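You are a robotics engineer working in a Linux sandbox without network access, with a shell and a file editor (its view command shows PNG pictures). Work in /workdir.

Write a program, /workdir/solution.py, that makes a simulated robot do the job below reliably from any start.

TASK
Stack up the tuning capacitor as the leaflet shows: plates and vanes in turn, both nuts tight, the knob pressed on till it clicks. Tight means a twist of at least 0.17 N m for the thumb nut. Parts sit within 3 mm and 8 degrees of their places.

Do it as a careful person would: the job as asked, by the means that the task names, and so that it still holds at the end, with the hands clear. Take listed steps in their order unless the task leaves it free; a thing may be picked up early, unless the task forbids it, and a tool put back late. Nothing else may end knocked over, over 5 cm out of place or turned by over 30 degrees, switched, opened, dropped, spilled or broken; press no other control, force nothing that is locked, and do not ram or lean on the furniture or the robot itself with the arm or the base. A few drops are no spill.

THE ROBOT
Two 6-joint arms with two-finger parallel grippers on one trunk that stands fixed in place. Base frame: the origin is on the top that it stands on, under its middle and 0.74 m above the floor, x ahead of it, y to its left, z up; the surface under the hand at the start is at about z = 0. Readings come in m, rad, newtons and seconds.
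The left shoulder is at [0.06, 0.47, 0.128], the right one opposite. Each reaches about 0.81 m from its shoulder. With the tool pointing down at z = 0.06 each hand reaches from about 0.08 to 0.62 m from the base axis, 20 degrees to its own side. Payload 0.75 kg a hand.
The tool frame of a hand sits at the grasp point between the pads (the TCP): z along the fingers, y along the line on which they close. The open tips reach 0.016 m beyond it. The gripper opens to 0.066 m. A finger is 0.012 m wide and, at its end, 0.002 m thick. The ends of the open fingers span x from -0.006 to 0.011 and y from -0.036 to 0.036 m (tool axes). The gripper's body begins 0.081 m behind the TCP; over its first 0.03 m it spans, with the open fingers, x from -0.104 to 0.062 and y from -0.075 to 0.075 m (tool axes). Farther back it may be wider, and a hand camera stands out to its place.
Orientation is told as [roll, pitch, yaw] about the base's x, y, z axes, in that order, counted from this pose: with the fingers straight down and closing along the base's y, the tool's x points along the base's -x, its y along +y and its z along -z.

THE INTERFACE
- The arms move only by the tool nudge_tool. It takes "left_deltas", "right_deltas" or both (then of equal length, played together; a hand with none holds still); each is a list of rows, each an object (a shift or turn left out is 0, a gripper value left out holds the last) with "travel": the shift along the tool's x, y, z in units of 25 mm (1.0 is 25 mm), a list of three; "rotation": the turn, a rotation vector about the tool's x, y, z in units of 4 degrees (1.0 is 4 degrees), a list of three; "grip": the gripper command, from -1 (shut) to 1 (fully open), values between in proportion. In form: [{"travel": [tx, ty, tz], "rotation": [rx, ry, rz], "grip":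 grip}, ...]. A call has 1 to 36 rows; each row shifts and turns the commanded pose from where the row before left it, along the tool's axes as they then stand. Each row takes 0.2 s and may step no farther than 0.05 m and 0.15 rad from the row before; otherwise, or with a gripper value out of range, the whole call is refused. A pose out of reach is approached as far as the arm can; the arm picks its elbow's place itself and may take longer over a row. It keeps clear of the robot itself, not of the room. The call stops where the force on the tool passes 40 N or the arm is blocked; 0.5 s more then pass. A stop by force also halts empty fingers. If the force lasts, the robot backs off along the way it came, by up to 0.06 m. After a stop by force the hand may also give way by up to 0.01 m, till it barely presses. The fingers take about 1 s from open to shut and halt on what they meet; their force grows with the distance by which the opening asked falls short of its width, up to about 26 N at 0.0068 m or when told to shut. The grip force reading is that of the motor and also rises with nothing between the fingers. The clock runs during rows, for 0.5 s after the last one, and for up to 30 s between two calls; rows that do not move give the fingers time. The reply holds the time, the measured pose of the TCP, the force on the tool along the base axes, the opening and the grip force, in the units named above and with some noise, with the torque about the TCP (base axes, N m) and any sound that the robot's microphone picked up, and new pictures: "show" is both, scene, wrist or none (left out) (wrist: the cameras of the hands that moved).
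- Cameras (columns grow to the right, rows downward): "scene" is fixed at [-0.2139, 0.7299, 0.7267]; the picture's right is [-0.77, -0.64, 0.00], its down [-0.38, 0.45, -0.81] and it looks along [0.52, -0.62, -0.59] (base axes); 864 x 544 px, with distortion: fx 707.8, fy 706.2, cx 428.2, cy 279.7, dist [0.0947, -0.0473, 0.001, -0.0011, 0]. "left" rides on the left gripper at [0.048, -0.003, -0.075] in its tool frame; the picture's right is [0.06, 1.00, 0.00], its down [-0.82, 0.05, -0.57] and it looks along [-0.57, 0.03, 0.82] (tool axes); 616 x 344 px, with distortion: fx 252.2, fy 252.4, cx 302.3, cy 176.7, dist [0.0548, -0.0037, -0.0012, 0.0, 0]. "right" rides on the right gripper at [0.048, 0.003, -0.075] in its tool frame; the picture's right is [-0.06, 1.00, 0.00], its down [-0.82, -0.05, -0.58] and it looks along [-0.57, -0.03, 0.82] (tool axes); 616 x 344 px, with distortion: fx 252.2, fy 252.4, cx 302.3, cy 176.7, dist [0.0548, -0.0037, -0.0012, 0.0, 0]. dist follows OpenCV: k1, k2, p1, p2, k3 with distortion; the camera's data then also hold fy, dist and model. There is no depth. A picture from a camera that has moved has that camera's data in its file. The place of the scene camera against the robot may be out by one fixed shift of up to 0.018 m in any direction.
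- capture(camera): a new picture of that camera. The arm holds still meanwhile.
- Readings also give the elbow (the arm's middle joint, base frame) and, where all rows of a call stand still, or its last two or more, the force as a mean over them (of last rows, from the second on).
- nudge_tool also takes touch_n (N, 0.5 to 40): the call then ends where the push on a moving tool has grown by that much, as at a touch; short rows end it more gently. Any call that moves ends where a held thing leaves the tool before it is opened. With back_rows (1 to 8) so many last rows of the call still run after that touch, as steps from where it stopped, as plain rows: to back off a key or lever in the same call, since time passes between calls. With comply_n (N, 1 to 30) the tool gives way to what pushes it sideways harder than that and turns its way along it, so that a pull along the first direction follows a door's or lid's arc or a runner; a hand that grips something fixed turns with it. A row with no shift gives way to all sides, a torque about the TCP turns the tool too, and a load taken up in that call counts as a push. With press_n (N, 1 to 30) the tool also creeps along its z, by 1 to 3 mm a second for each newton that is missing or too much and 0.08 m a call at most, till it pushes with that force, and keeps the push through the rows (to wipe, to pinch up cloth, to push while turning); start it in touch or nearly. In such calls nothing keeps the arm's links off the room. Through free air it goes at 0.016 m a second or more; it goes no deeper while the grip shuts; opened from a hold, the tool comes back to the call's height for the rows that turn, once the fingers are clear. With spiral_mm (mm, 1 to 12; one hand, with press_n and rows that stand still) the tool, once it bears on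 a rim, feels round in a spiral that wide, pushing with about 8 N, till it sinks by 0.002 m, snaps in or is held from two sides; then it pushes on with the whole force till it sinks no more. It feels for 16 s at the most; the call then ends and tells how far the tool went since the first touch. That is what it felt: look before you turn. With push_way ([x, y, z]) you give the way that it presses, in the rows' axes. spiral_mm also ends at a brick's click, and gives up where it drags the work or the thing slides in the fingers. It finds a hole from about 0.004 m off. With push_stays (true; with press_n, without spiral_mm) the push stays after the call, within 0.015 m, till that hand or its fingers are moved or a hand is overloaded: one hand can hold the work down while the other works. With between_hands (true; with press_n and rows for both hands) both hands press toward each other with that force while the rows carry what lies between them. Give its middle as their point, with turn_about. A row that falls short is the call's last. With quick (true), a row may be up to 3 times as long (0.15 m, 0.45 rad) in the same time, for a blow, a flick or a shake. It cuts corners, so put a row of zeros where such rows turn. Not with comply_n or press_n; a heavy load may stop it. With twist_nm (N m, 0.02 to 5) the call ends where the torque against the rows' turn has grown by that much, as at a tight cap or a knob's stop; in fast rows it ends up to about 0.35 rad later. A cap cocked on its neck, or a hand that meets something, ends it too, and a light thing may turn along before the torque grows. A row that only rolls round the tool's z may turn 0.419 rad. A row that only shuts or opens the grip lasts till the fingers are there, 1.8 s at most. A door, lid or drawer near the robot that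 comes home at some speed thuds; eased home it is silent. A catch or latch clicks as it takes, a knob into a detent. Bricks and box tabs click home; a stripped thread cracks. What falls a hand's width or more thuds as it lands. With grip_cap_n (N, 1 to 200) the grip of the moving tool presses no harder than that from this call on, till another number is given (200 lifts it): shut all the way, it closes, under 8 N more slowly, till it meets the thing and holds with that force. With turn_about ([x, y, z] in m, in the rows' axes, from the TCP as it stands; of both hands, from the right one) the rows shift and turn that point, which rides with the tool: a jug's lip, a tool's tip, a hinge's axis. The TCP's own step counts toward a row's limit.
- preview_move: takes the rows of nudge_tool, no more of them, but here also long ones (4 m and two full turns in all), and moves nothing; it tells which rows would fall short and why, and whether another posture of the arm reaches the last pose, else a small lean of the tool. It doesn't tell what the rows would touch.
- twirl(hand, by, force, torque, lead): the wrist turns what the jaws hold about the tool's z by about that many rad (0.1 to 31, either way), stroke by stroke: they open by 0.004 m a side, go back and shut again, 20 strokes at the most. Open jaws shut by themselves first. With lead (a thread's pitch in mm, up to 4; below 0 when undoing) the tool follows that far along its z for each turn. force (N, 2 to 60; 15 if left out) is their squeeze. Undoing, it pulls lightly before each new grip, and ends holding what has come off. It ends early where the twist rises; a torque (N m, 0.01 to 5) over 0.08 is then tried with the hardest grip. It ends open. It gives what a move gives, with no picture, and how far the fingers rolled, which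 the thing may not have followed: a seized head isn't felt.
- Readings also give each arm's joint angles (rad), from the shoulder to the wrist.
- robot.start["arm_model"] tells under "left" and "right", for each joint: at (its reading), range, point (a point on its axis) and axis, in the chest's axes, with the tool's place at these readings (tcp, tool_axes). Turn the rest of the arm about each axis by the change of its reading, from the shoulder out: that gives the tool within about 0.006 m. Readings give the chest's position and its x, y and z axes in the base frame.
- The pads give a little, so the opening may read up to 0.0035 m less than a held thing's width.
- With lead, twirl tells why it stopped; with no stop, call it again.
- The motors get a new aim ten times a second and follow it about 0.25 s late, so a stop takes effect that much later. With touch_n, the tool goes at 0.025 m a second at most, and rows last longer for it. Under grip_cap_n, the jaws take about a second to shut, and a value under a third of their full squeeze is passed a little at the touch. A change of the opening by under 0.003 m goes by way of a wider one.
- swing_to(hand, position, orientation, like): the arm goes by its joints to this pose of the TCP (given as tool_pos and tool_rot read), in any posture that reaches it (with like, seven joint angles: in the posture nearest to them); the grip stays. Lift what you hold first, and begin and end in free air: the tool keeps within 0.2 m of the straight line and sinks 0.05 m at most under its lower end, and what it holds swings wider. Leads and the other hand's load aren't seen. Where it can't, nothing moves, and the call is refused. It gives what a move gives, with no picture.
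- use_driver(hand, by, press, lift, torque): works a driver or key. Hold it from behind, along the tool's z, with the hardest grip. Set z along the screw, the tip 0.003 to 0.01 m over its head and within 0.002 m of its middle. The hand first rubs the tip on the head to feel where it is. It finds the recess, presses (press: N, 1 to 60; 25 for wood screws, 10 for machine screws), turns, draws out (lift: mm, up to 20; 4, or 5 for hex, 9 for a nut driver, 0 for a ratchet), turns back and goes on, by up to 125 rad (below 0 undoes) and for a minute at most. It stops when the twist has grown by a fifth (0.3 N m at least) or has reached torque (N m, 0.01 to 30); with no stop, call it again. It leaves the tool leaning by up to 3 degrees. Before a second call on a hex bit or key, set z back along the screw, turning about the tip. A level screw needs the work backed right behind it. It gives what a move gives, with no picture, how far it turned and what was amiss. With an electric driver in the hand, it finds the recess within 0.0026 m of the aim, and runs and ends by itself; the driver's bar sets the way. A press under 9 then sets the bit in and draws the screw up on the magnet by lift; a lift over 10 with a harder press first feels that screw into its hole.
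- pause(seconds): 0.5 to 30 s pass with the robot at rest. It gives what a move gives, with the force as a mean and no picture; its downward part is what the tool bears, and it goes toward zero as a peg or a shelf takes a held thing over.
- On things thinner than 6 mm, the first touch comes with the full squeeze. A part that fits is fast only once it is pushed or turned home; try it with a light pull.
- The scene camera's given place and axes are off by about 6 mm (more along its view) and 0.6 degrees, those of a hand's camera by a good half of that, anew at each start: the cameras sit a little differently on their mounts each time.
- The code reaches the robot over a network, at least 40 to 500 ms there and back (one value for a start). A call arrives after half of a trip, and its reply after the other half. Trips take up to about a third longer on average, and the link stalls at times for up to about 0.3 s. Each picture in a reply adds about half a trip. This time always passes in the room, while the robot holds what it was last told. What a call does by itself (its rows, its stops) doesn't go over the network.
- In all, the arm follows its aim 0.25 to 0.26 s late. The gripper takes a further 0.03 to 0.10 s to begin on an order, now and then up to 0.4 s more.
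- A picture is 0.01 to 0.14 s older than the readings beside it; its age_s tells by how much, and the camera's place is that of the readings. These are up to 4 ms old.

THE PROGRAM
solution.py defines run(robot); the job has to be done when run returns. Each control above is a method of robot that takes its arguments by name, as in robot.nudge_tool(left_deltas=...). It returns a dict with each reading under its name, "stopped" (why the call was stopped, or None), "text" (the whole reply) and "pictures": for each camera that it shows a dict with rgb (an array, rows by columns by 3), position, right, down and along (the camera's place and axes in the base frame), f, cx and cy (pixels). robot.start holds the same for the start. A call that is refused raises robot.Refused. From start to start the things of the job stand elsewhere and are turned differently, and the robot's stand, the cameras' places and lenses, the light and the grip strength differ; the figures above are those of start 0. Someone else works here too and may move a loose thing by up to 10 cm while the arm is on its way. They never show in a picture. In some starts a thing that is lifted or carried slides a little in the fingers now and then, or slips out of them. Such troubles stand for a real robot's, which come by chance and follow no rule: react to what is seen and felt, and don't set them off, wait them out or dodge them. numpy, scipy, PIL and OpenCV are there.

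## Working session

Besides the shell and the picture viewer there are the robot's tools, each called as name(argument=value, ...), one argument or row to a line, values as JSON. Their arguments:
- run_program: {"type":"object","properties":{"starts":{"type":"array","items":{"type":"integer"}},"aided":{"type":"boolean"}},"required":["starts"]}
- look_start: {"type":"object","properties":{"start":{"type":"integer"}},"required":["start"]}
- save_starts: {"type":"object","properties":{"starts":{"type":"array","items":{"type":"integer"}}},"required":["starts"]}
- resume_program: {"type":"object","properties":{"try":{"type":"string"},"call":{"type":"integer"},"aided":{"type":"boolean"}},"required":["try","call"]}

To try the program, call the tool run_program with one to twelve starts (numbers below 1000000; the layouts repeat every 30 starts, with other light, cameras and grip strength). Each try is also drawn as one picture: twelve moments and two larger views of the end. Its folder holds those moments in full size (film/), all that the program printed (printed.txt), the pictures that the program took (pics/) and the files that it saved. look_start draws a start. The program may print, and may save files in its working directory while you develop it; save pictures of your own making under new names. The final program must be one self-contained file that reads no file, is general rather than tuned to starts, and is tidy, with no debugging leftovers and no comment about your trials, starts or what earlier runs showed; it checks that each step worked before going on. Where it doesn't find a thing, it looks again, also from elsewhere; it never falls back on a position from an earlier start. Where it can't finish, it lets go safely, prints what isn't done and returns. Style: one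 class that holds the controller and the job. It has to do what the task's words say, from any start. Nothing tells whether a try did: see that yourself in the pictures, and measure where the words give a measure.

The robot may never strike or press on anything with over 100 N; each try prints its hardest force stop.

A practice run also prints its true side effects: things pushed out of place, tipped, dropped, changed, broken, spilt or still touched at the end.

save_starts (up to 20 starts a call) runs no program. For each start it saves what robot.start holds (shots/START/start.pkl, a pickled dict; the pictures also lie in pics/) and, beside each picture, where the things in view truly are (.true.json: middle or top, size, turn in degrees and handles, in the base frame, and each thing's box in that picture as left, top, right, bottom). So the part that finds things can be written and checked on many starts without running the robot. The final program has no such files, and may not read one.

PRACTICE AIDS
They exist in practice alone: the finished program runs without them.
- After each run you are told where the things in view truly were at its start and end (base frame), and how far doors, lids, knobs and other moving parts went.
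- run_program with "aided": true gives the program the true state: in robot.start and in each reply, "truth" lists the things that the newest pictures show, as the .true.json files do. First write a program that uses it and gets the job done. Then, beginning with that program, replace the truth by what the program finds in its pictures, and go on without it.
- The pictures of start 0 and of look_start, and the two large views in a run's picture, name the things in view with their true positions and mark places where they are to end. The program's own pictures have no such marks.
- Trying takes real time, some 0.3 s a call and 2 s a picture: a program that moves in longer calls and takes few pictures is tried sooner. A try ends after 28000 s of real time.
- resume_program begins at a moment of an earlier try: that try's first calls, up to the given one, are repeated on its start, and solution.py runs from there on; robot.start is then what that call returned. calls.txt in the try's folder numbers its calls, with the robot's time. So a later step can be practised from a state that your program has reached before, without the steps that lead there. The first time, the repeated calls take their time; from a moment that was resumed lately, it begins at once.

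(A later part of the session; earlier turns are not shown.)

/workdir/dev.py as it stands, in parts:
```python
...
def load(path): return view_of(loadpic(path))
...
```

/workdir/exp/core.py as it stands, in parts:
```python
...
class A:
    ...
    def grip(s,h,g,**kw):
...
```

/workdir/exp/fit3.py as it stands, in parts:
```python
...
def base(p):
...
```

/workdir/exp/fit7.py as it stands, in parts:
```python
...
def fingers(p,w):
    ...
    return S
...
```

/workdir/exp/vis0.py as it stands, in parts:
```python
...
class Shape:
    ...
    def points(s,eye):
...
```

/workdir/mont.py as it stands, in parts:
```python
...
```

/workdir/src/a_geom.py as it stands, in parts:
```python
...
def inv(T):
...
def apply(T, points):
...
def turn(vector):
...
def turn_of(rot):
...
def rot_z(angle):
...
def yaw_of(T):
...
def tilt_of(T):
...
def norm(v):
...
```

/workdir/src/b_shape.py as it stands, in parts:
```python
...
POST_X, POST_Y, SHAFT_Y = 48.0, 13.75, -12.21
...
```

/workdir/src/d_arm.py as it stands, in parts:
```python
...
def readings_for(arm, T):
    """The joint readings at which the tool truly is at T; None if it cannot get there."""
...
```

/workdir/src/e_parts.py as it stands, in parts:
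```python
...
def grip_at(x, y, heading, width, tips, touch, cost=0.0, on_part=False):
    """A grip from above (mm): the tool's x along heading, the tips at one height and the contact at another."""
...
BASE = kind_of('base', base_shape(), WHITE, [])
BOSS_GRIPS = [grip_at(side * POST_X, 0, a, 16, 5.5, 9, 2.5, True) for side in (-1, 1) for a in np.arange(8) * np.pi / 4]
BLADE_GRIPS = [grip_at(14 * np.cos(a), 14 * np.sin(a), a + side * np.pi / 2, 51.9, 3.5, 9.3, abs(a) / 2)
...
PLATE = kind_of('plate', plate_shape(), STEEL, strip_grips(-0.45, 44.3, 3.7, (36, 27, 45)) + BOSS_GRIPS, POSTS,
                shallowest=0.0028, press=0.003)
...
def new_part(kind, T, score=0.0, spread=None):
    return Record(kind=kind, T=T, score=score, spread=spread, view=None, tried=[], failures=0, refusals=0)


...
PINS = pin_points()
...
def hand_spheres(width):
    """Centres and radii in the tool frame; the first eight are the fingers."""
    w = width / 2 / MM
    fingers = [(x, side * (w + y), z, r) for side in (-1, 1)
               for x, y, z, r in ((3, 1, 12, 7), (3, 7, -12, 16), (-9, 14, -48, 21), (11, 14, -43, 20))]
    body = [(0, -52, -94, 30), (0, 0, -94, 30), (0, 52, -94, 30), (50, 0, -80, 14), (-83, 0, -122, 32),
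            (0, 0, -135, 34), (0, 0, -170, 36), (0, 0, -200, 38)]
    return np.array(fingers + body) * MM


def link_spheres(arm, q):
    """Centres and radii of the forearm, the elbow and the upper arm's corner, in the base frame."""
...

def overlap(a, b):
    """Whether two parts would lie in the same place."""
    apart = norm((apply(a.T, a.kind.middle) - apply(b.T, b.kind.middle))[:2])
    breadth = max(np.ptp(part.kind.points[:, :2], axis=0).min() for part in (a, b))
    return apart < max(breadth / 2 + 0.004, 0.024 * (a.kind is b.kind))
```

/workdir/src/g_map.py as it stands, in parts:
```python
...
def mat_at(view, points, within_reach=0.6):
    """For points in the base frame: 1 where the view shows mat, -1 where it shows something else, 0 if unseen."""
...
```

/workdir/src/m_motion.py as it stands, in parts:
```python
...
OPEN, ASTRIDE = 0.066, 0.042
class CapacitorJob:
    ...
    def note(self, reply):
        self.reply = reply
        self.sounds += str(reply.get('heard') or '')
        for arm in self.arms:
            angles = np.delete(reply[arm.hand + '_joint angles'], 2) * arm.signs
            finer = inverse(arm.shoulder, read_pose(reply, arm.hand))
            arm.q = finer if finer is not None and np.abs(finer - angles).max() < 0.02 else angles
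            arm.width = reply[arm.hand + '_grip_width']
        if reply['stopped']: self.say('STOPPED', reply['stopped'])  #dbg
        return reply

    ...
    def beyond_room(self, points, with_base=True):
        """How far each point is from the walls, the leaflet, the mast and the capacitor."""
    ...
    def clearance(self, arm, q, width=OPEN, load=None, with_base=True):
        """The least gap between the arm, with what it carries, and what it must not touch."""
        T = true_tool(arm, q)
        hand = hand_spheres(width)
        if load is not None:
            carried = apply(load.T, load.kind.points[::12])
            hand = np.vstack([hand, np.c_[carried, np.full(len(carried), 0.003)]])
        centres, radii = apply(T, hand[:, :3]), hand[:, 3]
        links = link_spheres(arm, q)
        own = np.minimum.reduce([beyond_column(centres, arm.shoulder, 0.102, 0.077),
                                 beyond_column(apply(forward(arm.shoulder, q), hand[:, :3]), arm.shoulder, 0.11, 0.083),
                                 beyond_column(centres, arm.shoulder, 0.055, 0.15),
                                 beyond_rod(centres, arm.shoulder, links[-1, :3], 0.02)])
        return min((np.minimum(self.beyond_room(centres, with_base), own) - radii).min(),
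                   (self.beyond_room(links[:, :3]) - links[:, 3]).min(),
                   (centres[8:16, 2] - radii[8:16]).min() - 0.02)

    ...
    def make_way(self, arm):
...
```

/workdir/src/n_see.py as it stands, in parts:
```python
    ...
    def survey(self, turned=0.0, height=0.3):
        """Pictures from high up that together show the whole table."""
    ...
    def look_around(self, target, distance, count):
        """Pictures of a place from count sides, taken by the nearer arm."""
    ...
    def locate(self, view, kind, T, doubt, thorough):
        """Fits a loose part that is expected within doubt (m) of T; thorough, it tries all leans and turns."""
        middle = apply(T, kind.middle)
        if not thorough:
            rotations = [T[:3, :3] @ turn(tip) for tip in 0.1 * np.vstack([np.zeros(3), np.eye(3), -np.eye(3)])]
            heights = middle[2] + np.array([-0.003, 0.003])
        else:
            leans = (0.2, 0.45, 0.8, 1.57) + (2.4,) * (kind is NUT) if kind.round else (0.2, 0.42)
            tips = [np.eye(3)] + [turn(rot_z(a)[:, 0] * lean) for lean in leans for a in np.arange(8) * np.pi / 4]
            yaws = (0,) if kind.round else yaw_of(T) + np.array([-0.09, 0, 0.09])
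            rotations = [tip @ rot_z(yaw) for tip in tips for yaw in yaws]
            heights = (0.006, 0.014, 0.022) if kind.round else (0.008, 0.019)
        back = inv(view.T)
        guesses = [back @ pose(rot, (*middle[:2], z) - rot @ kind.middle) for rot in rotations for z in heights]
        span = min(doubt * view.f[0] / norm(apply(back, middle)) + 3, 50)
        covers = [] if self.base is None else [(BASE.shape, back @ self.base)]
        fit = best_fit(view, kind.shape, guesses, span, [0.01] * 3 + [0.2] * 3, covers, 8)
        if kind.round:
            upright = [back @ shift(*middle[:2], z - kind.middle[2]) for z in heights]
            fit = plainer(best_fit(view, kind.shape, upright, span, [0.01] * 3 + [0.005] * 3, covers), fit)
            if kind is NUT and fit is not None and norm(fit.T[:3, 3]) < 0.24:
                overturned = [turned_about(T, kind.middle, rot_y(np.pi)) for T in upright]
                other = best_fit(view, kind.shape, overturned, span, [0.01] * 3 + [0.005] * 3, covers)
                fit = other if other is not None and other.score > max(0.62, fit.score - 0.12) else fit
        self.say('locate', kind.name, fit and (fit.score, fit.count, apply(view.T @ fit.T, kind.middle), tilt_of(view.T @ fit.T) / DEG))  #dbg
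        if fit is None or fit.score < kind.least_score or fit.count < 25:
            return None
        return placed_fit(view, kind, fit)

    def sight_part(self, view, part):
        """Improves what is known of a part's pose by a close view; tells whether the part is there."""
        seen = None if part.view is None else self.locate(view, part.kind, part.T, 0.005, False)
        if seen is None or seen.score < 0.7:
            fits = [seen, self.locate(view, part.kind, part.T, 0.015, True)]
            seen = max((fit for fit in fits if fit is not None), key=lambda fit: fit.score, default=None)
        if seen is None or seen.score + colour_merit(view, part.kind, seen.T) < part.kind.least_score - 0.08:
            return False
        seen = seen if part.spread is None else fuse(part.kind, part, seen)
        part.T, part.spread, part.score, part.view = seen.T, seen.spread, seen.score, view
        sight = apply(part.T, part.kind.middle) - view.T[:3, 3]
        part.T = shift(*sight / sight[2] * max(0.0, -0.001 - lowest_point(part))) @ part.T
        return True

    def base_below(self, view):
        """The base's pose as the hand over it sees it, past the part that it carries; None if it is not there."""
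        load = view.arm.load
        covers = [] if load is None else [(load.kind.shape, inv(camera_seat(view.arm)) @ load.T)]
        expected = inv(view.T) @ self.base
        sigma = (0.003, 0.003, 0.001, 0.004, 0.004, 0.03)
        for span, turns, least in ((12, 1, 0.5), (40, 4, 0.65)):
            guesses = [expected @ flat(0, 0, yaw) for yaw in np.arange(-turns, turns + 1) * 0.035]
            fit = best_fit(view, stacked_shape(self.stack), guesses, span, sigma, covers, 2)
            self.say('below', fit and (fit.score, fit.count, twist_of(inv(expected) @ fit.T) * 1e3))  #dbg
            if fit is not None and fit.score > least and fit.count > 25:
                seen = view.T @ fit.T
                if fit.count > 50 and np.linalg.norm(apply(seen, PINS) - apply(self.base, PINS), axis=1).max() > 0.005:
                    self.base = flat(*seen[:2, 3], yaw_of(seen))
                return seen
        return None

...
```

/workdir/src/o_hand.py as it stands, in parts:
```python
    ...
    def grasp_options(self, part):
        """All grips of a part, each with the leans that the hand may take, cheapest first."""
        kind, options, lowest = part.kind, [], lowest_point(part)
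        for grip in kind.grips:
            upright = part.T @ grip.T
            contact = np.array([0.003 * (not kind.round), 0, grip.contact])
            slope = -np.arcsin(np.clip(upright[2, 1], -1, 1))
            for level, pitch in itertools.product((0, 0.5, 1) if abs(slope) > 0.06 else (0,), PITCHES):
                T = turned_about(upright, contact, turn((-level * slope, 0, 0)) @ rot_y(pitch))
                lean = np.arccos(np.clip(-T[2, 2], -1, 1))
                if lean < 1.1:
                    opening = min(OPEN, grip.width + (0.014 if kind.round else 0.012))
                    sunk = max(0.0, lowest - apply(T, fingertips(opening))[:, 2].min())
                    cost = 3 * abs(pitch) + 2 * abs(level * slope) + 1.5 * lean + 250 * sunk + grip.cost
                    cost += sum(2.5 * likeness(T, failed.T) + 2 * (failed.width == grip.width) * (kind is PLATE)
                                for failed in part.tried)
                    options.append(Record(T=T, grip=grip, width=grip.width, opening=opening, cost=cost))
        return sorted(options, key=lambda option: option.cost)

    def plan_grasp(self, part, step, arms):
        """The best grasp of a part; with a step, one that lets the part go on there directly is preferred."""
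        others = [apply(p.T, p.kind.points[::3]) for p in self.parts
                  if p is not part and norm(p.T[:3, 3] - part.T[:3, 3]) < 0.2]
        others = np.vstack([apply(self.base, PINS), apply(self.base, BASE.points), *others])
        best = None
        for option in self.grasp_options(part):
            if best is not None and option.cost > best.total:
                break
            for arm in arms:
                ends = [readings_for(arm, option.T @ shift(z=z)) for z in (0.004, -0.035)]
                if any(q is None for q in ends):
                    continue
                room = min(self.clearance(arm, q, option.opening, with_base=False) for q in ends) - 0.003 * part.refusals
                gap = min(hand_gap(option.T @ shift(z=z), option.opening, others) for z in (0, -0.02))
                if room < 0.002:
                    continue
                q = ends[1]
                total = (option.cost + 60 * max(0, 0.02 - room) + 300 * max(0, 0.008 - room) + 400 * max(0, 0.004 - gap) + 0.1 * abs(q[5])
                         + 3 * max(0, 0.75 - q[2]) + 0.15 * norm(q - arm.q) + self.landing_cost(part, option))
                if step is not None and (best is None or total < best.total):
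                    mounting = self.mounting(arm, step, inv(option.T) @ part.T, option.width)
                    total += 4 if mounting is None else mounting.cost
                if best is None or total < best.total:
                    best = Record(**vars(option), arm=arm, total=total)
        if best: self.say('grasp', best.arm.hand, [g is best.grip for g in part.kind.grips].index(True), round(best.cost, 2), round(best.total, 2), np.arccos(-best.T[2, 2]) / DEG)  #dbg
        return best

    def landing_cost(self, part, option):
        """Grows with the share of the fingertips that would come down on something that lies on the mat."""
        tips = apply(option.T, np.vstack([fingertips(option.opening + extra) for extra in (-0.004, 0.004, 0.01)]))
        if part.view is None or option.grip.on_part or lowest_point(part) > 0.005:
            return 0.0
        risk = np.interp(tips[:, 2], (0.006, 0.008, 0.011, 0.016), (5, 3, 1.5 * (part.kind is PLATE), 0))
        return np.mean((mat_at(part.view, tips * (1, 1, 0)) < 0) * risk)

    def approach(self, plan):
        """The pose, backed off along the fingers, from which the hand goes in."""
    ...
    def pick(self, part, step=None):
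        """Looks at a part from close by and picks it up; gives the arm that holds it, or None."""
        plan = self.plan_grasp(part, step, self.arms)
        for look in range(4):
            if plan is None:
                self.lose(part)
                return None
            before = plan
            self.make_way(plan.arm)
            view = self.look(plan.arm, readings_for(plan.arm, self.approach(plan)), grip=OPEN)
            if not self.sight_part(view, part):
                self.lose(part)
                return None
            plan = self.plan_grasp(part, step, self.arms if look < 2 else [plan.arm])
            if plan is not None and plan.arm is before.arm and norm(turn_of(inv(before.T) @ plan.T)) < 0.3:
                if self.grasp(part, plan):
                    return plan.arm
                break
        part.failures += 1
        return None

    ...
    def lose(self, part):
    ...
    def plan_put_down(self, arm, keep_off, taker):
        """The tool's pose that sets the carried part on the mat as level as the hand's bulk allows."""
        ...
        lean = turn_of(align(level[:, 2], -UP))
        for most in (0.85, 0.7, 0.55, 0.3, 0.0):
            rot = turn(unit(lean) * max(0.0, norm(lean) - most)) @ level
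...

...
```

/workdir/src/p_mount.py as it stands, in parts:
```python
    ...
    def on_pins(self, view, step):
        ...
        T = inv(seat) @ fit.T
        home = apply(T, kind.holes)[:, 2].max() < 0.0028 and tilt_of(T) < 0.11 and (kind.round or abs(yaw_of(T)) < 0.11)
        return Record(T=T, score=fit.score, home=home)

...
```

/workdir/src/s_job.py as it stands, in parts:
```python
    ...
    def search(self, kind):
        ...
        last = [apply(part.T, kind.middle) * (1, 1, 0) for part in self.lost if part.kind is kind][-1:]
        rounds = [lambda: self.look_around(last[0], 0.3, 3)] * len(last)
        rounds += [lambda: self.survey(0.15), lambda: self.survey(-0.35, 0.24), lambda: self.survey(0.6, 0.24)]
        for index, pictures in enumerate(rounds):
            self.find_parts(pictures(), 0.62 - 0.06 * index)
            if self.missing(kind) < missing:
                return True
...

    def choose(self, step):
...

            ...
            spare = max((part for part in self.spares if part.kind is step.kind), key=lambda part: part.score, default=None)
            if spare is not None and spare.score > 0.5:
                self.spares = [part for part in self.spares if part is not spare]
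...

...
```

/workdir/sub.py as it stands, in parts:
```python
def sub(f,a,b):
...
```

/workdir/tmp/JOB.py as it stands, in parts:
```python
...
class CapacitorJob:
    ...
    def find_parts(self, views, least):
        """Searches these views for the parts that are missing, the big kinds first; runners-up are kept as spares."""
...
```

```bash
cd /workdir; cat > tmp/t22.py <<'E'
import pickle,sys,numpy as np,glob,json
def truth(s):
    T={}
    for f in sorted(glob.glob(f'/workdir/shots/{s%30}/pics/*.true.json')):
        for t in json.load(open(f))['things']: T[(t['name'],tuple(t['centre']))]=t
    return list(T.values())
for r in sys.argv[1:]:
    L=pickle.load(open(f'/workdir/runs/{r}/log.pkl','rb'))
    known=[[t['name'],np.array(t['centre'])] for t in truth(int(r.split('start')[1]))];out=[];first=list(known)
    for i,e in enumerate(L):
        for t in e.get('truth') or []:
            c=np.array(t['centre']);n=t['name']
            m=[k for k in known if k[0]==n and np.linalg.norm(k[1]-c)<.012]
            if m: m[0][1]=c;continue
            known.append([n,c])
            if i>0 and 'plug' not in n and 'lead' not in n:
                k=i
                while 'left_tool_pos' not in L[k]: k-=1
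                d=min(np.linalg.norm(np.array(L[k][h+'_tool_pos'])-c) for h in('left','right'))
                if d>.06 and c[2]<.03+.03*('base' in n) and ('base' not in n or e['tag']!='shift'): out.append(f"{i}@{e['t']:.0f}s[{e['tag']}] {n[:14]} {c[0]:.3f},{c[1]:.3f},{c[2]:.3f} d{d:.2f}")
    print(r,'\n   '+'\n   '.join(out[:6]))
E
python3 tmp/t22.py $(ls runs | grep -E "^02[35]") | cut -c1-100; ls runs/025_start11; 
```

```text
023_start0 
   4@8s[survey] plate board 0.320,0.220,0.008 d0.30
   5@11s[survey] vane board 0.320,-0.310,0.005 d0.30
023_start18 
   150@555s[step4] notched plate 0.168,0.395,0.006 d0.12
   151@561s[step4] notched plate 0.157,0.404,0.006 d0.21
023_start22 
   340@920s[step10] notched plate 0.311,-0.015,0.029 d0.08
   340@920s[step10] brass vane 0.284,-0.026,0.029 d0.09
023_start27 
   20@74s[calib] plate board 0.320,0.220,0.008 d0.28
025_start11 
   
025_start15 
   
025_start18 
   116@459s[step1] brass vane 0.298,-0.172,0.006 d0.14
   236@822s[step6] notched plate 0.060,0.007,0.006 d0.11
   313@1073s[step9] capacitor base 0.357,-0.004,0.051 d0.20
   313@1073s[step9] notched plate 0.358,0.009,0.029 d0.21
   313@1073s[step9] brass vane 0.369,-0.018,0.029 d0.18
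025_start19 
   4@8s[survey] plate board 0.320,0.220,0.008 d0.30
025_start22 
   
025_start28 
   
025_start3 
   10@27s[survey] plate board 0.320,0.320,0.008 d0.29
   169@559s[step6] notched plate 0.147,0.274,0.009 d0.08
025_start7 
   4@8s[survey] vane board 0.370,-0.360,0.005 d0.29
   4@8s[survey] plate board 0.370,0.170,0.008 d0.29
   63@275s[step0] notched plate 0.104,0.199,0.006 d0.14
   438@1269s[step11] thumb nut 0.576,-0.498,0.013 d0.08
calls.txt
film
film.png
log.pkl
pics
printed.txt
solution.py
trace.txt
```

```bash
cd /workdir; awk '$1>=159 && $1<=200' runs/025_start28/trace.txt | cut -c1-170 | head -60; python3 pm.py 1.2 2 025_start28 162 164 172 176 | tail -1
```

```text
159 535s below (0.74 227 [0.3 0.2 0.0 1.6 -1.0 -2.0])
159 535s SEAT vane 0.80 118 [-0.2 0.1 -1.2 16.6 0.8 -2.3] 0.0565 (0.80 0.77 0.44 0.38 0.37 0.29 0.30 0.20 0.20 0.15 0.15 0.14 0.17 0.17 0.13 0.13 0.12 0.11 0.13 0.11 0.22
159 535s TRUTH ((notched [326.0 -25.0 53.0] -15.00 0) (brass v [332.0 -54.0 53.0] -15.00 0))
159 535s ===== 6 plate 0
159 535s grasp left 1 0.41 0.93 6.73
161 543s locate plate (0.83 245 [0.4716 0.3039 0.0123] 14.32)
161 543s grasp left 1 0.70 1.60 14.32
163 547s locate plate (0.83 248 [0.4715 0.3039 0.0126] 14.57)
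166 554s settle 3 [2.2 0.4 1.3]
167 556s at grasp [-0.0474 -0.0109 0.1987] [-1.3 -2.4 -4.4 14.6 0.5 -0.6] (1.10 0.40 12.20)
167 556s shut 0.0548 0.0443
169 560s ===== 6 plate 1
169 560s grasp left 2 2.96 5.05 11.14
170 568s locate plate (0.90 286 [0.4717 0.3024 0.0128] 14.74)
170 568s grasp left 2 2.97 4.50 11.30
172 573s locate plate (0.86 245 [0.4715 0.3026 0.0129] 14.34)
174 578s settle 2 [1.4 -1.2 -1.3]
175 580s at grasp [-0.0353 -0.1866 0.0682] [-0.9 2.5 -9.1 -7.8 -5.7 2.7] (0.40 -1.30 17.90)
175 580s shut 0.0571 0.0443
177 584s ===== 6 plate 2
177 584s grasp left 0 5.24 6.97 7.24
178 589s locate plate (0.89 141 [0.4721 0.3026 0.0141] 14.87)
178 589s grasp left 3 5.77 6.55 11.36
179 598s locate plate (0.90 127 [0.4723 0.3033 0.0144] 14.35)
179 598s grasp left 0 5.24 6.05 7.25
180 608s locate plate (0.89 146 [0.4724 0.3026 0.0145] 14.96)
180 608s grasp left 3 5.77 6.55 11.39
181 618s locate plate (0.86 124 [0.4717 0.3036 0.0138] 14.07)
181 618s grasp left 0 5.24 6.05 7.25
181 618s ===== 6 plate 3
181 618s grasp left 0 5.24 6.05 7.25
182 629s locate plate (0.89 147 [0.4722 0.3025 0.0139] 14.51)
182 629s grasp left 3 5.77 6.55 11.39
183 638s locate plate (0.91 128 [0.4722 0.3035 0.0140] 14.48)
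183 638s grasp left 0 5.24 6.05 7.24
184 647s locate plate (0.88 145 [0.4723 0.3024 0.0142] 14.84)
184 647s grasp left 3 5.77 6.55 11.40
185 657s locate plate (0.89 126 [0.4719 0.3034 0.0139] 14.00)
185 657s grasp left 0 5.24 6.05 7.23
185 657s ===== 6 plate 4
185 657s grasp left 0 5.24 6.05 7.23
186 667s locate plate (0.87 146 [0.4721 0.3024 0.0135] 14.28)
186 667s grasp left 3 5.77 6.55 11.39
187 677s locate plate (0.91 126 [0.4719 0.3035 0.0140] 14.46)
187 677s grasp left 0 5.24 6.05 7.23
188 686s locate plate (0.89 148 [0.4722 0.3026 0.0141] 14.75)
188 686s grasp left 3 5.77 6.55 11.40
189 696s locate plate (0.91 126 [0.4719 0.3037 0.0142] 14.26)
189 696s grasp left 0 5.24 6.05 7.23
189 696s ===== 6 plate 5
189 696s grasp left 0 5.24 6.05 7.23
190 707s locate plate (0.89 146 [0.4723 0.3025 0.0143] 14.94)
190 707s grasp left 3 5.77 6.55 11.41
191 717s locate plate (0.90 125 [0.4721 0.3033 0.0141] 14.17)
191 717s grasp left 0 5.24 6.05 7.23
192 726s locate plate (0.89 145 [0.4725 0.3026 0.0143] 14.98)
192 726s grasp left 3 5.77 6.55 11.41
193 736s locate plate (0.89 127 [0.4720 0.3035 0.0144] 14.16)
193 736s grasp left 0 5.24 6.05 7.24
193 736s ===== 6 plate 6
```

View /workdir/tmp/m1.png

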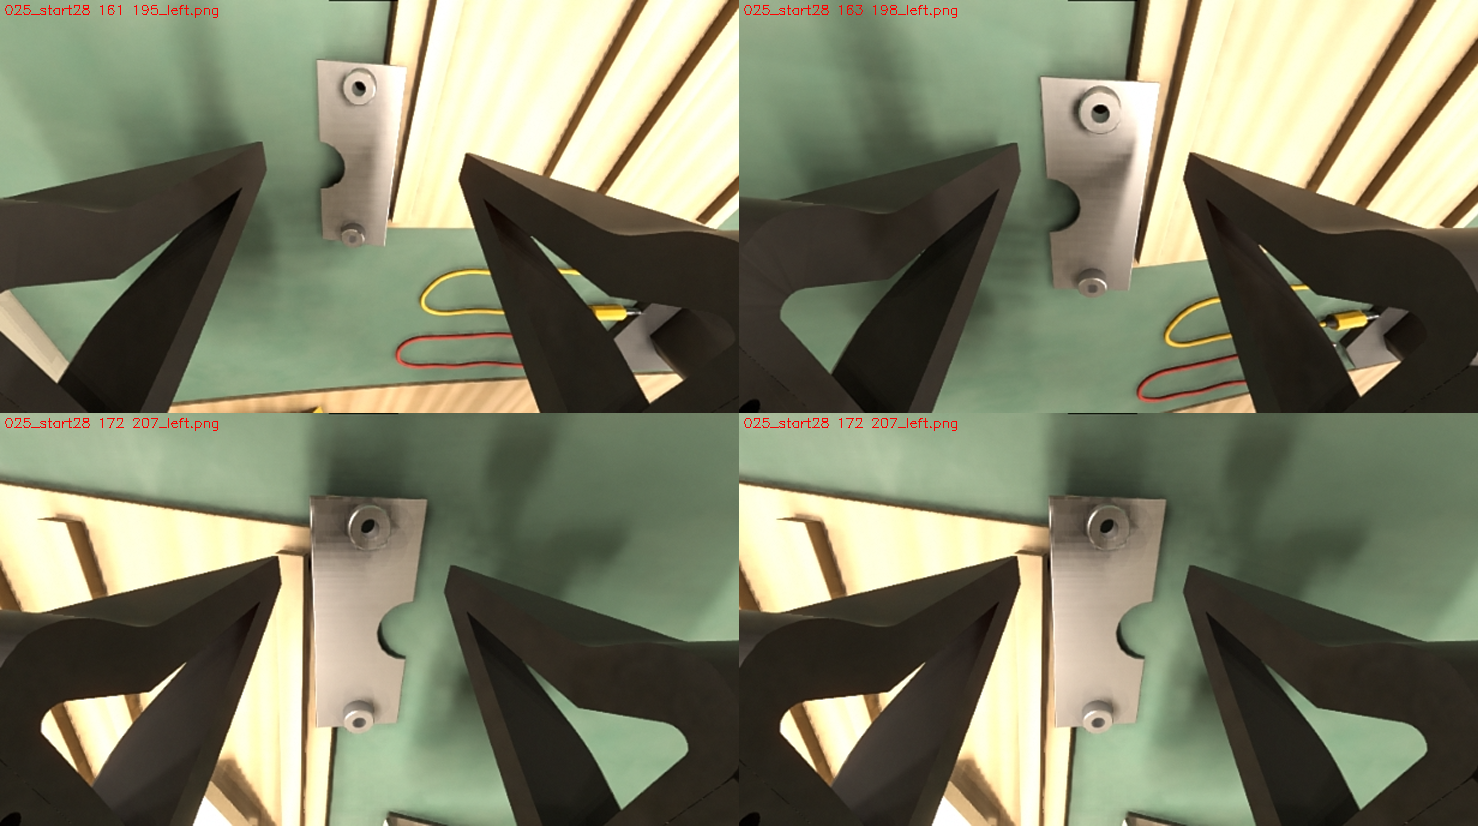

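```bash
cd /workdir; cp -r src tmp/src_ctx7; grep -n "\.view\b" src/*.py | grep -v "above.view\|place.view" ; cat > tmp/ed1.py <<'E'
from sub import sub
# --- body spheres always keep clear of the capacitor
sub('src/m_motion.py','''        links = link_spheres(arm, q)
        own =''','''        links = link_spheres(arm, q)
        room = self.beyond_room(centres, with_base)
        room[12:16] = self.beyond_room(centres[12:16])
        own =''')
sub('src/m_motion.py','np.minimum(self.beyond_room(centres, with_base), own)','np.minimum(room, own)')
sub('src/m_motion.py','"""The least gap between the arm, with what it carries, and what it must not touch."""',
    '"""The least gap between the arm, with what it carries, and what it must not touch; the wrist always minds the base."""')
sub('src/e_parts.py','"""Centres and radii in the tool frame; the first eight are the fingers."""',
    '"""Centres and radii in the tool frame: eight for the fingers, four for their rail and camera, four for the wrist."""')
sub('src/o_hand.py','''        others = np.vstack([apply(self.base, PINS), apply(self.base, BASE.points), *others])
''','''        others += [apply(self.base @ done.seat, done.kind.points[::3]) for done in self.stack]
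        others = np.vstack([apply(self.base, PINS), apply(self.base, BASE.points), *others])
''')
# --- steadier grasp plans
sub('src/e_parts.py','view=None, tried=[]','views=[], tried=[]')
sub('src/n_see.py','seen = None if part.view is None else self.locate(view, part.kind, part.T, 0.005, False)','seen = self.locate(view, part.kind, part.T, 0.005, False) if part.views else None')
sub('src/n_see.py','part.T, part.spread, part.score, part.view = seen.T, seen.spread, seen.score, view','part.T, part.spread, part.score, part.views = seen.T, seen.spread, seen.score, part.views[-3:] + [view]')
sub('src/o_hand.py','if part.view is None or option.grip.on_part','if not part.views or option.grip.on_part')
sub('src/o_hand.py','''        return np.mean((mat_at(part.view, tips * (1, 1, 0)) < 0) * risk)''','''        seen = np.array([mat_at(view, tips * (1, 1, 0)) for view in part.views])
        return np.mean(((seen.min(0) < 0) & (seen.max(0) <= 0)) * risk)''')
sub('src/o_hand.py','''    def plan_grasp(self, part, step, arms):
        """The best grasp of a part; with a step, one that lets the part go on there directly is preferred."""
''','''    def plan_grasp(self, part, step, before=None, firmness=0.0):
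        """The best grasp of a part: rather one that lets it go on at step directly, and one like the plan before."""
''')
sub('src/o_hand.py','            for arm in arms:\n                ends','            for arm in self.arms:\n                ends')
sub('src/o_hand.py','''                if step is not None and (best is None''','''                if before is not None:
                    total += firmness * (not same_way(before, arm, option.T))
                if step is not None and (best is None''')
sub('src/o_hand.py','''        plan = self.plan_grasp(part, step, self.arms)
        for look in range(4):
            if plan is None:
                self.lose(part)
                return None
            before = plan
            self.make_way(plan.arm)
            view = self.look(plan.arm, readings_for(plan.arm, self.approach(plan)), grip=OPEN)
            if not self.sight_part(view, part):
                self.lose(part)
                return None
            plan = self.plan_grasp(part, step, self.arms if look < 2 else [plan.arm])
            if plan is not None and plan.arm is before.arm and norm(turn_of(inv(before.T) @ plan.T)) < 0.3:
''','''        plan = self.plan_grasp(part, step)
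        for firmness in (0.3, 0.7, 1.5, 5):
            if plan is not None:
                self.make_way(plan.arm)
                view = self.look(plan.arm, readings_for(plan.arm, self.approach(plan)), grip=OPEN)
            if plan is None or not (self.sight_part(view, part) or self.sight_part_again(part)):
                self.lose(part)
                return None
            before, plan = plan, self.plan_grasp(part, step, plan, firmness)
            if plan is not None and same_way(before, plan.arm, plan.T) and part.views[-1] is view:
''')
sub('src/s_job.py','self.plan_grasp(part, step, self.arms)','self.plan_grasp(part, step)')
sub('src/e_parts.py','''def overlap(a, b):''','''def same_way(plan, arm, T):
    """Whether a grasp by this arm at T is approached as the planned one is."""
    return arm is plan.arm and norm(turn_of(inv(plan.T) @ T)) < 0.3


def overlap(a, b):''')
sub('src/n_see.py','''    def base_below(self, view):''','''    def sight_part_again(self, part):
        """Takes a second look, from another side, for a small part that did not show where it was expected."""
        views = self.look_around(apply(part.T, part.kind.middle), 0.16, 1) if part.kind.round else []
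        return any(self.sight_part(view, part) for view in views)

    def base_below(self, view):''')
sub('src/o_hand.py','2 * (failed.width == grip.width) * (kind is PLATE)','3 * (failed.width == grip.width) * (kind is PLATE)')
sub('src/e_parts.py','''BOSS_GRIPS = [grip_at(side * POST_X, 0, a, 16, 5.5, 9, 2.5, True) for side in (-1, 1) for a in np.arange(8) * np.pi / 4]''',
'''BOSS_GRIPS = [grip_at(side * POST_X, 0, a, 16, 5.5, 9, 2 + 0.8 * abs(np.cos(a)), True)
              for side in (-1, 1) for a in np.arange(8) * np.pi / 4]''')
# --- parts on their side
sub('src/n_see.py','''            tips = [np.eye(3)] + [turn(rot_z(a)[:, 0] * lean) for lean in leans for a in np.arange(8) * np.pi / 4]
''','''            tips = [np.eye(3)] + [turn(rot_z(a)[:, 0] * lean) for lean in leans
                                  for a in np.arange(0, 6.2, np.pi / (8 if lean == 1.57 else 4))]
''')
sub('src/o_hand.py','''250 * sunk + grip.cost
''','''250 * sunk + grip.cost + 3 * (abs(pitch) > 2.55)
''')
sub('src/o_hand.py','for most in (0.85, 0.7, 0.55, 0.3, 0.0):','for most in (0.85, 0.77, 0.7, 0.55, 0.3, 0.0):')
sub('src/s_job.py','''        rounds = [lambda: self.look_around(last[0], 0.3, 3)] * len(last)
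        rounds += [lambda: self.survey(0.15), lambda: self.survey(-0.35, 0.24), lambda: self.survey(0.6, 0.24)]
        for index, pictures in enumerate(rounds):
            self.find_parts(pictures(), 0.62 - 0.06 * index)
''','''        rounds = [(0.6, lambda: self.look_around(last[0], 0.3, 3)), (0.55, lambda: self.look_around(last[0], 0.18, 3))] * len(last)
        rounds += [(0.52, lambda: self.survey(0.15)), (0.45, lambda: self.survey(-0.35, 0.24)), (0.38, lambda: self.survey(0.6, 0.24))]
        for least, pictures in rounds:
            self.find_parts(pictures(), least)
''')
sub('src/s_job.py','if spare is not None and spare.score > 0.5:','if spare is not None and spare.score > 0.45:')
# --- seat check
sub('src/p_mount.py','''        home = apply(T, kind.holes)[:, 2].max() < 0.0028 and tilt_of(T) < 0.11 and (kind.round or abs(yaw_of(T)) < 0.11)
''','''        home = (apply(T, kind.holes)[:, 2].max() < (0.0045 if kind.round else 0.0028) and tilt_of(T) < 0.11
                and (kind.round or abs(yaw_of(T)) < 0.11))
''')
E
python3 tmp/ed1.py; grep -n "SEAT \(collar\|knob\|thumb\)" runs/02[35]*/trace.txt | sed 's/runs.//; s/.trace.txt:[0-9]*//' | cut -c1-110
```

```text
src/n_see.py:140:        seen = None if part.view is None else self.locate(view, part.kind, part.T, 0.005, False)
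src/n_see.py:147:        part.T, part.spread, part.score, part.view = seen.T, seen.spread, seen.score, view
src/o_hand.py:79:        if part.view is None or option.grip.on_part or lowest_point(part) > 0.005:
src/o_hand.py:82:        return np.mean((mat_at(part.view, tips * (1, 1, 0)) < 0) * risk)
023_start0:322 916s SEAT collar 0.82 72 [-0.0 -0.4 -0.8 -19.6 12.9 -0.0] -0.0124 (0.82 0.81 0.42 0.44 0.37 0.2
023_start0:388 1086s SEAT thumb nut 0.78 70 [-0.1 0.2 0.1 -1.6 11.1 -0.0] -0.37 (0.78 0.75 0.73 0.29 0.19 0.24
023_start0:452 1246s SEAT thumb nut 0.81 69 [0.1 -0.1 2.2 -11.0 1.6 0.0] -0.33 (0.74 0.81 0.70 0.30 0.29 0.28)
023_start0:481 1312s SEAT knob 0.57 63 [-0.1 -0.1 0.5 -11.6 12.2 -0.0] -0.0636 (0.57 0.57 0.36 0.28 0.29 0.24)
023_start0:484 1328s SEAT knob 0.65 60 [-0.4 0.0 -0.5 -1.8 -8.7 -0.0] -0.0184 (0.65 0.65 0.41 0.38 0.29 0.26)
023_start0:484 1328s SEAT knob 0.52 66 [-0.1 0.0 0.7 -9.0 -12.1 -0.0] 0.0022 (0.52 0.49 0.34 0.15 0.21 0.19)
023_start22:286 767s SEAT collar 0.60 80 [-0.2 0.5 -0.5 -6.0 -5.6 0.0] -0.0384 (0.60 0.56 0.31 0.26 0.28 0.18 
023_start22:288 777s SEAT collar 0.71 80 [-0.2 0.5 -0.2 -13.5 -4.1 0.0] 0.0379 (0.71 0.68 0.56 0.35 0.36 0.21 
023_start22:288 777s SEAT collar 0.55 81 [0.0 0.1 0.0 -25.4 -1.9 -0.0] 0.0600 (0.55 0.42 0.16 0.26 0.12 0.0600
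023_start22:366 976s SEAT thumb nut 0.0985 76 [-0.0 -0.1 2.3 4.5 -3.1 0.0] -0.39 (0.0800 0.10 0.0800 0.0700 0.
023_start22:369 993s SEAT thumb nut 0.12 76 [0.0 -0.2 2.0 6.8 1.8 -0.0] -0.42 (0.11 0.12 0.12 0.0700 0.0700 0.
023_start22:369 993s SEAT thumb nut 0.12 76 [-0.0 -0.0 -0.3 5.5 -1.4 0.0] -0.24 (0.12 0.11 0.0800 0.0400 0.050
023_start27:319 859s SEAT collar 0.78 80 [0.4 0.3 0.1 0.7 1.7 0.0] 0.0228 (0.78 0.78 0.50 0.38 0.33 0.21 0.11 
023_start27:393 1047s SEAT thumb nut 0.81 69 [0.2 0.0 1.8 9.0 28.2 -0.0] -0.23 (0.81 0.75 0.46 0.28 0.20 0.20)
023_start27:480 1253s SEAT thumb nut 0.77 75 [0.2 0.2 -1.8 -7.8 40.3 -0.0] -0.26 (0.77 0.69 0.45 0.28 0.23 0.1
023_start27:496 1286s SEAT knob 0.68 61 [-0.0 0.2 -0.3 2.0 -7.8 -0.0] 0.0115 (0.68 0.68 0.45 0.46 0.35 0.23)
025_start11:284 797s SEAT collar 0.87 71 [0.4 0.1 2.3 -3.5 13.0 -0.0] -0.0182 (0.87 0.86 0.86 0.40 0.41 0.21 0
025_start11:366 980s SEAT thumb nut 0.64 72 [-0.5 -0.2 2.8 6.8 -15.7 0.0] -0.21 (0.56 0.64 0.62 0.37 0.27 0.28
025_start11:369 996s SEAT thumb nut 0.79 75 [-0.0 -0.2 3.6 4.9 11.2 -0.1] -0.44 (0.76 0.79 0.79 0.52 0.35 0.33
025_start11:369 996s SEAT thumb nut 0.80 80 [0.0 0.0 0.3 -22.1 20.5 -0.0] -0.16 (0.78 0.80 0.15 0.13 0.0900 0.
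025_start15:306 1027s SEAT collar 0.77 80 [0.4 -0.4 1.1 -6.1 8.8 0.0] -0.10 (0.75 0.77 0.35 0.33 0.21 0.0900 0
025_start15:394 1263s SEAT thumb nut 0.72 79 [-0.1 0.4 -0.1 -40.7 -26.3 0.1] -0.35 (0.72 0.72 0.58 0.28 0.27 0
025_start15:490 1580s SEAT thumb nut 0.67 78 [0.1 -0.1 -0.4 9.5 -3.5 -0.0] -0.26 (0.67 0.64 0.37 0.25 0.18 0.1
025_start15:514 1640s SEAT knob 0.61 54 [-0.1 -0.1 -0.2 6.7 12.8 -0.0] -0.13 (0.61 0.61 0.32 0.30 0.28 0.22)
025_start18:380 1321s SEAT collar 0.79 79 [-0.2 -0.2 1.5 15.3 -3.7 -0.0] 0.0279 (0.78 0.79 0.35 0.32 0.26 0.15
025_start18:457 1519s SEAT thumb nut 0.62 72 [-0.0 0.2 0.8 -9.5 2.6 -0.0] -0.31 (0.62 0.61 0.31 0.30 0.19 0.23
025_start19:274 847s SEAT collar 0.84 72 [0.3 0.0 3.4 -6.7 20.9 0.0] 0.0561 (0.84 0.84 0.84 0.43 0.45 0.35 0.2
025_start19:276 857s SEAT collar 0.88 74 [-0.0 0.2 2.9 -0.1 5.3 0.0] 0.0600 (0.88 0.86 0.86 0.84 0.46 0.44 0.2
025_start19:276 857s SEAT collar 0.80 81 [-0.1 -0.1 0.8 16.9 6.4 0.0] 0.0600 (0.80 0.80 0.21 0.27 0.17 0.12 0.
025_start19:285 883s SEAT collar 0.86 80 [-0.6 0.0 2.6 9.8 -18.2 -0.0] 0.0600 (0.85 0.86 0.81 0.38 0.29 0.27 0
025_start19:363 1079s SEAT thumb nut 0.67 78 [0.2 -0.3 -1.2 22.5 22.7 0.0] -0.42 (0.67 0.66 0.35 0.30 0.20 0.1
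025_start19:473 1354s SEAT thumb nut 0.83 78 [0.1 0.2 0.3 -9.5 -4.8 0.0] -0.32 (0.83 0.82 0.41 0.32 0.29 0.23)
025_start19:507 1438s SEAT knob 0.72 64 [-0.1 -0.2 0.6 12.7 24.4 0.0] -0.0297 (0.72 0.72 0.41 0.36 0.26 0.22)
025_start19:513 1451s SEAT knob 0.64 63 [0.1 -0.1 2.0 -4.2 25.0 0.0] -0.0985 (0.64 0.64 0.42 0.43 0.34 0.25)
025_start22:234 665s SEAT collar 0.77 80 [0.6 0.1 2.5 -8.3 9.0 -0.0] -0.0035 (0.76 0.77 0.77 0.31 0.26 0.18 0.
025_start22:321 861s SEAT thumb nut 0.58 76 [-0.2 0.0 -1.1 -15.6 -15.5 0.0] -0.32 (0.58 0.55 0.36 0.30 0.23 0.
025_start22:324 877s SEAT thumb nut 0.79 78 [0.1 -0.1 0.3 4.0 15.1 -0.0] -0.44 (0.79 0.79 0.52 0.38 0.24 0.22)
025_start22:324 877s SEAT thumb nut 0.82 80 [0.2 0.1 0.1 -23.2 24.3 0.0] -0.19 (0.82 0.82 0.12 0.13 0.11 0.060
025_start22:425 1141s SEAT thumb nut 0.78 78 [-0.1 0.2 -1.0 0.6 -20.2 0.0] -0.36 (0.78 0.74 0.56 0.34 0.34 0.2
025_start22:453 1201s SEAT knob 0.65 58 [-0.1 0.2 -0.3 3.8 18.2 0.0] -0.0933 (0.65 0.65 0.36 0.38 0.23 0.19)
025_start3:259 807s SEAT collar 0.77 80 [-0.4 0.4 2.0 -5.5 -2.1 0.0] -0.0602 (0.76 0.77 0.48 0.45 0.39 0.17 0.
025_start3:373 1077s SEAT thumb nut 0.81 78 [0.2 -0.0 -0.6 -5.8 25.2 -0.0] -0.56 (0.81 0.79 0.47 0.27 0.26 0.2
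025_start3:376 1094s SEAT thumb nut 0.72 78 [-0.1 0.2 0.2 0.2 -10.0 -0.0] -0.44 (0.72 0.72 0.38 0.25 0.25 0.23
025_start3:376 1094s SEAT thumb nut 0.84 79 [-0.1 -0.4 -0.9 33.9 13.0 0.0] -0.44 (0.84 0.0800 0.13 0.0900 0.09
025_start3:504 1416s SEAT thumb nut 0.76 79 [-0.0 0.2 -1.4 -30.4 20.0 -0.1] -0.23 (0.76 0.69 0.40 0.31 0.30 0.
025_start3:520 1453s SEAT knob 0.69 63 [-0.2 -0.0 0.5 15.8 -10.5 -0.0] -0.0365 (0.69 0.67 0.44 0.43 0.29 0.21)
025_start7:266 808s SEAT collar 0.84 76 [-0.4 -0.4 3.2 6.4 -11.1 0.0] -0.11 (0.83 0.84 0.70 0.42 0.43 0.41 0.1
025_start7:268 818s SEAT collar 0.77 78 [-0.5 -0.4 1.9 3.3 -8.2 -0.0] 0.0600 (0.77 0.77 0.54 0.45 0.43 0.25 0.
025_start7:268 818s SEAT collar 0.79 82 [0.0 -0.0 0.1 -1.8 -17.3 -0.0] 0.0600 (0.79 0.78 0.24 0.29 0.0900 0.07
025_start7:276 839s SEAT collar 0.82 79 [-0.2 -0.0 2.0 -8.1 -4.2 -0.0] -0.0948 (0.82 0.81 0.80 0.44 0.39 0.29 
025_start7:346 1010s SEAT thumb nut 0.81 79 [0.4 0.1 -2.0 18.0 45.9 -0.1] -0.43 (0.81 0.72 0.44 0.36 0.39 0.31
025_start7:577 1692s SEAT thumb nut 0.73 60 [0.0 0.2 -0.0 -0.1 7.4 0.0] -0.25 (0.73 0.71 0.11 0.17 0.11 0.0600
025_start7:598 1741s SEAT knob 0.68 63 [-0.2 0.2 1.4 16.3 -14.2 -0.0] -0.0238 (0.68 0.68 0.47 0.45 0.28 0.26)
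025_start7:604 1753s SEAT knob 0.67 61 [-0.4 0.1 0.2 14.4 5.9 -0.0] -0.0996 (0.67 0.66 0.47 0.35 0.40 0.32)
```

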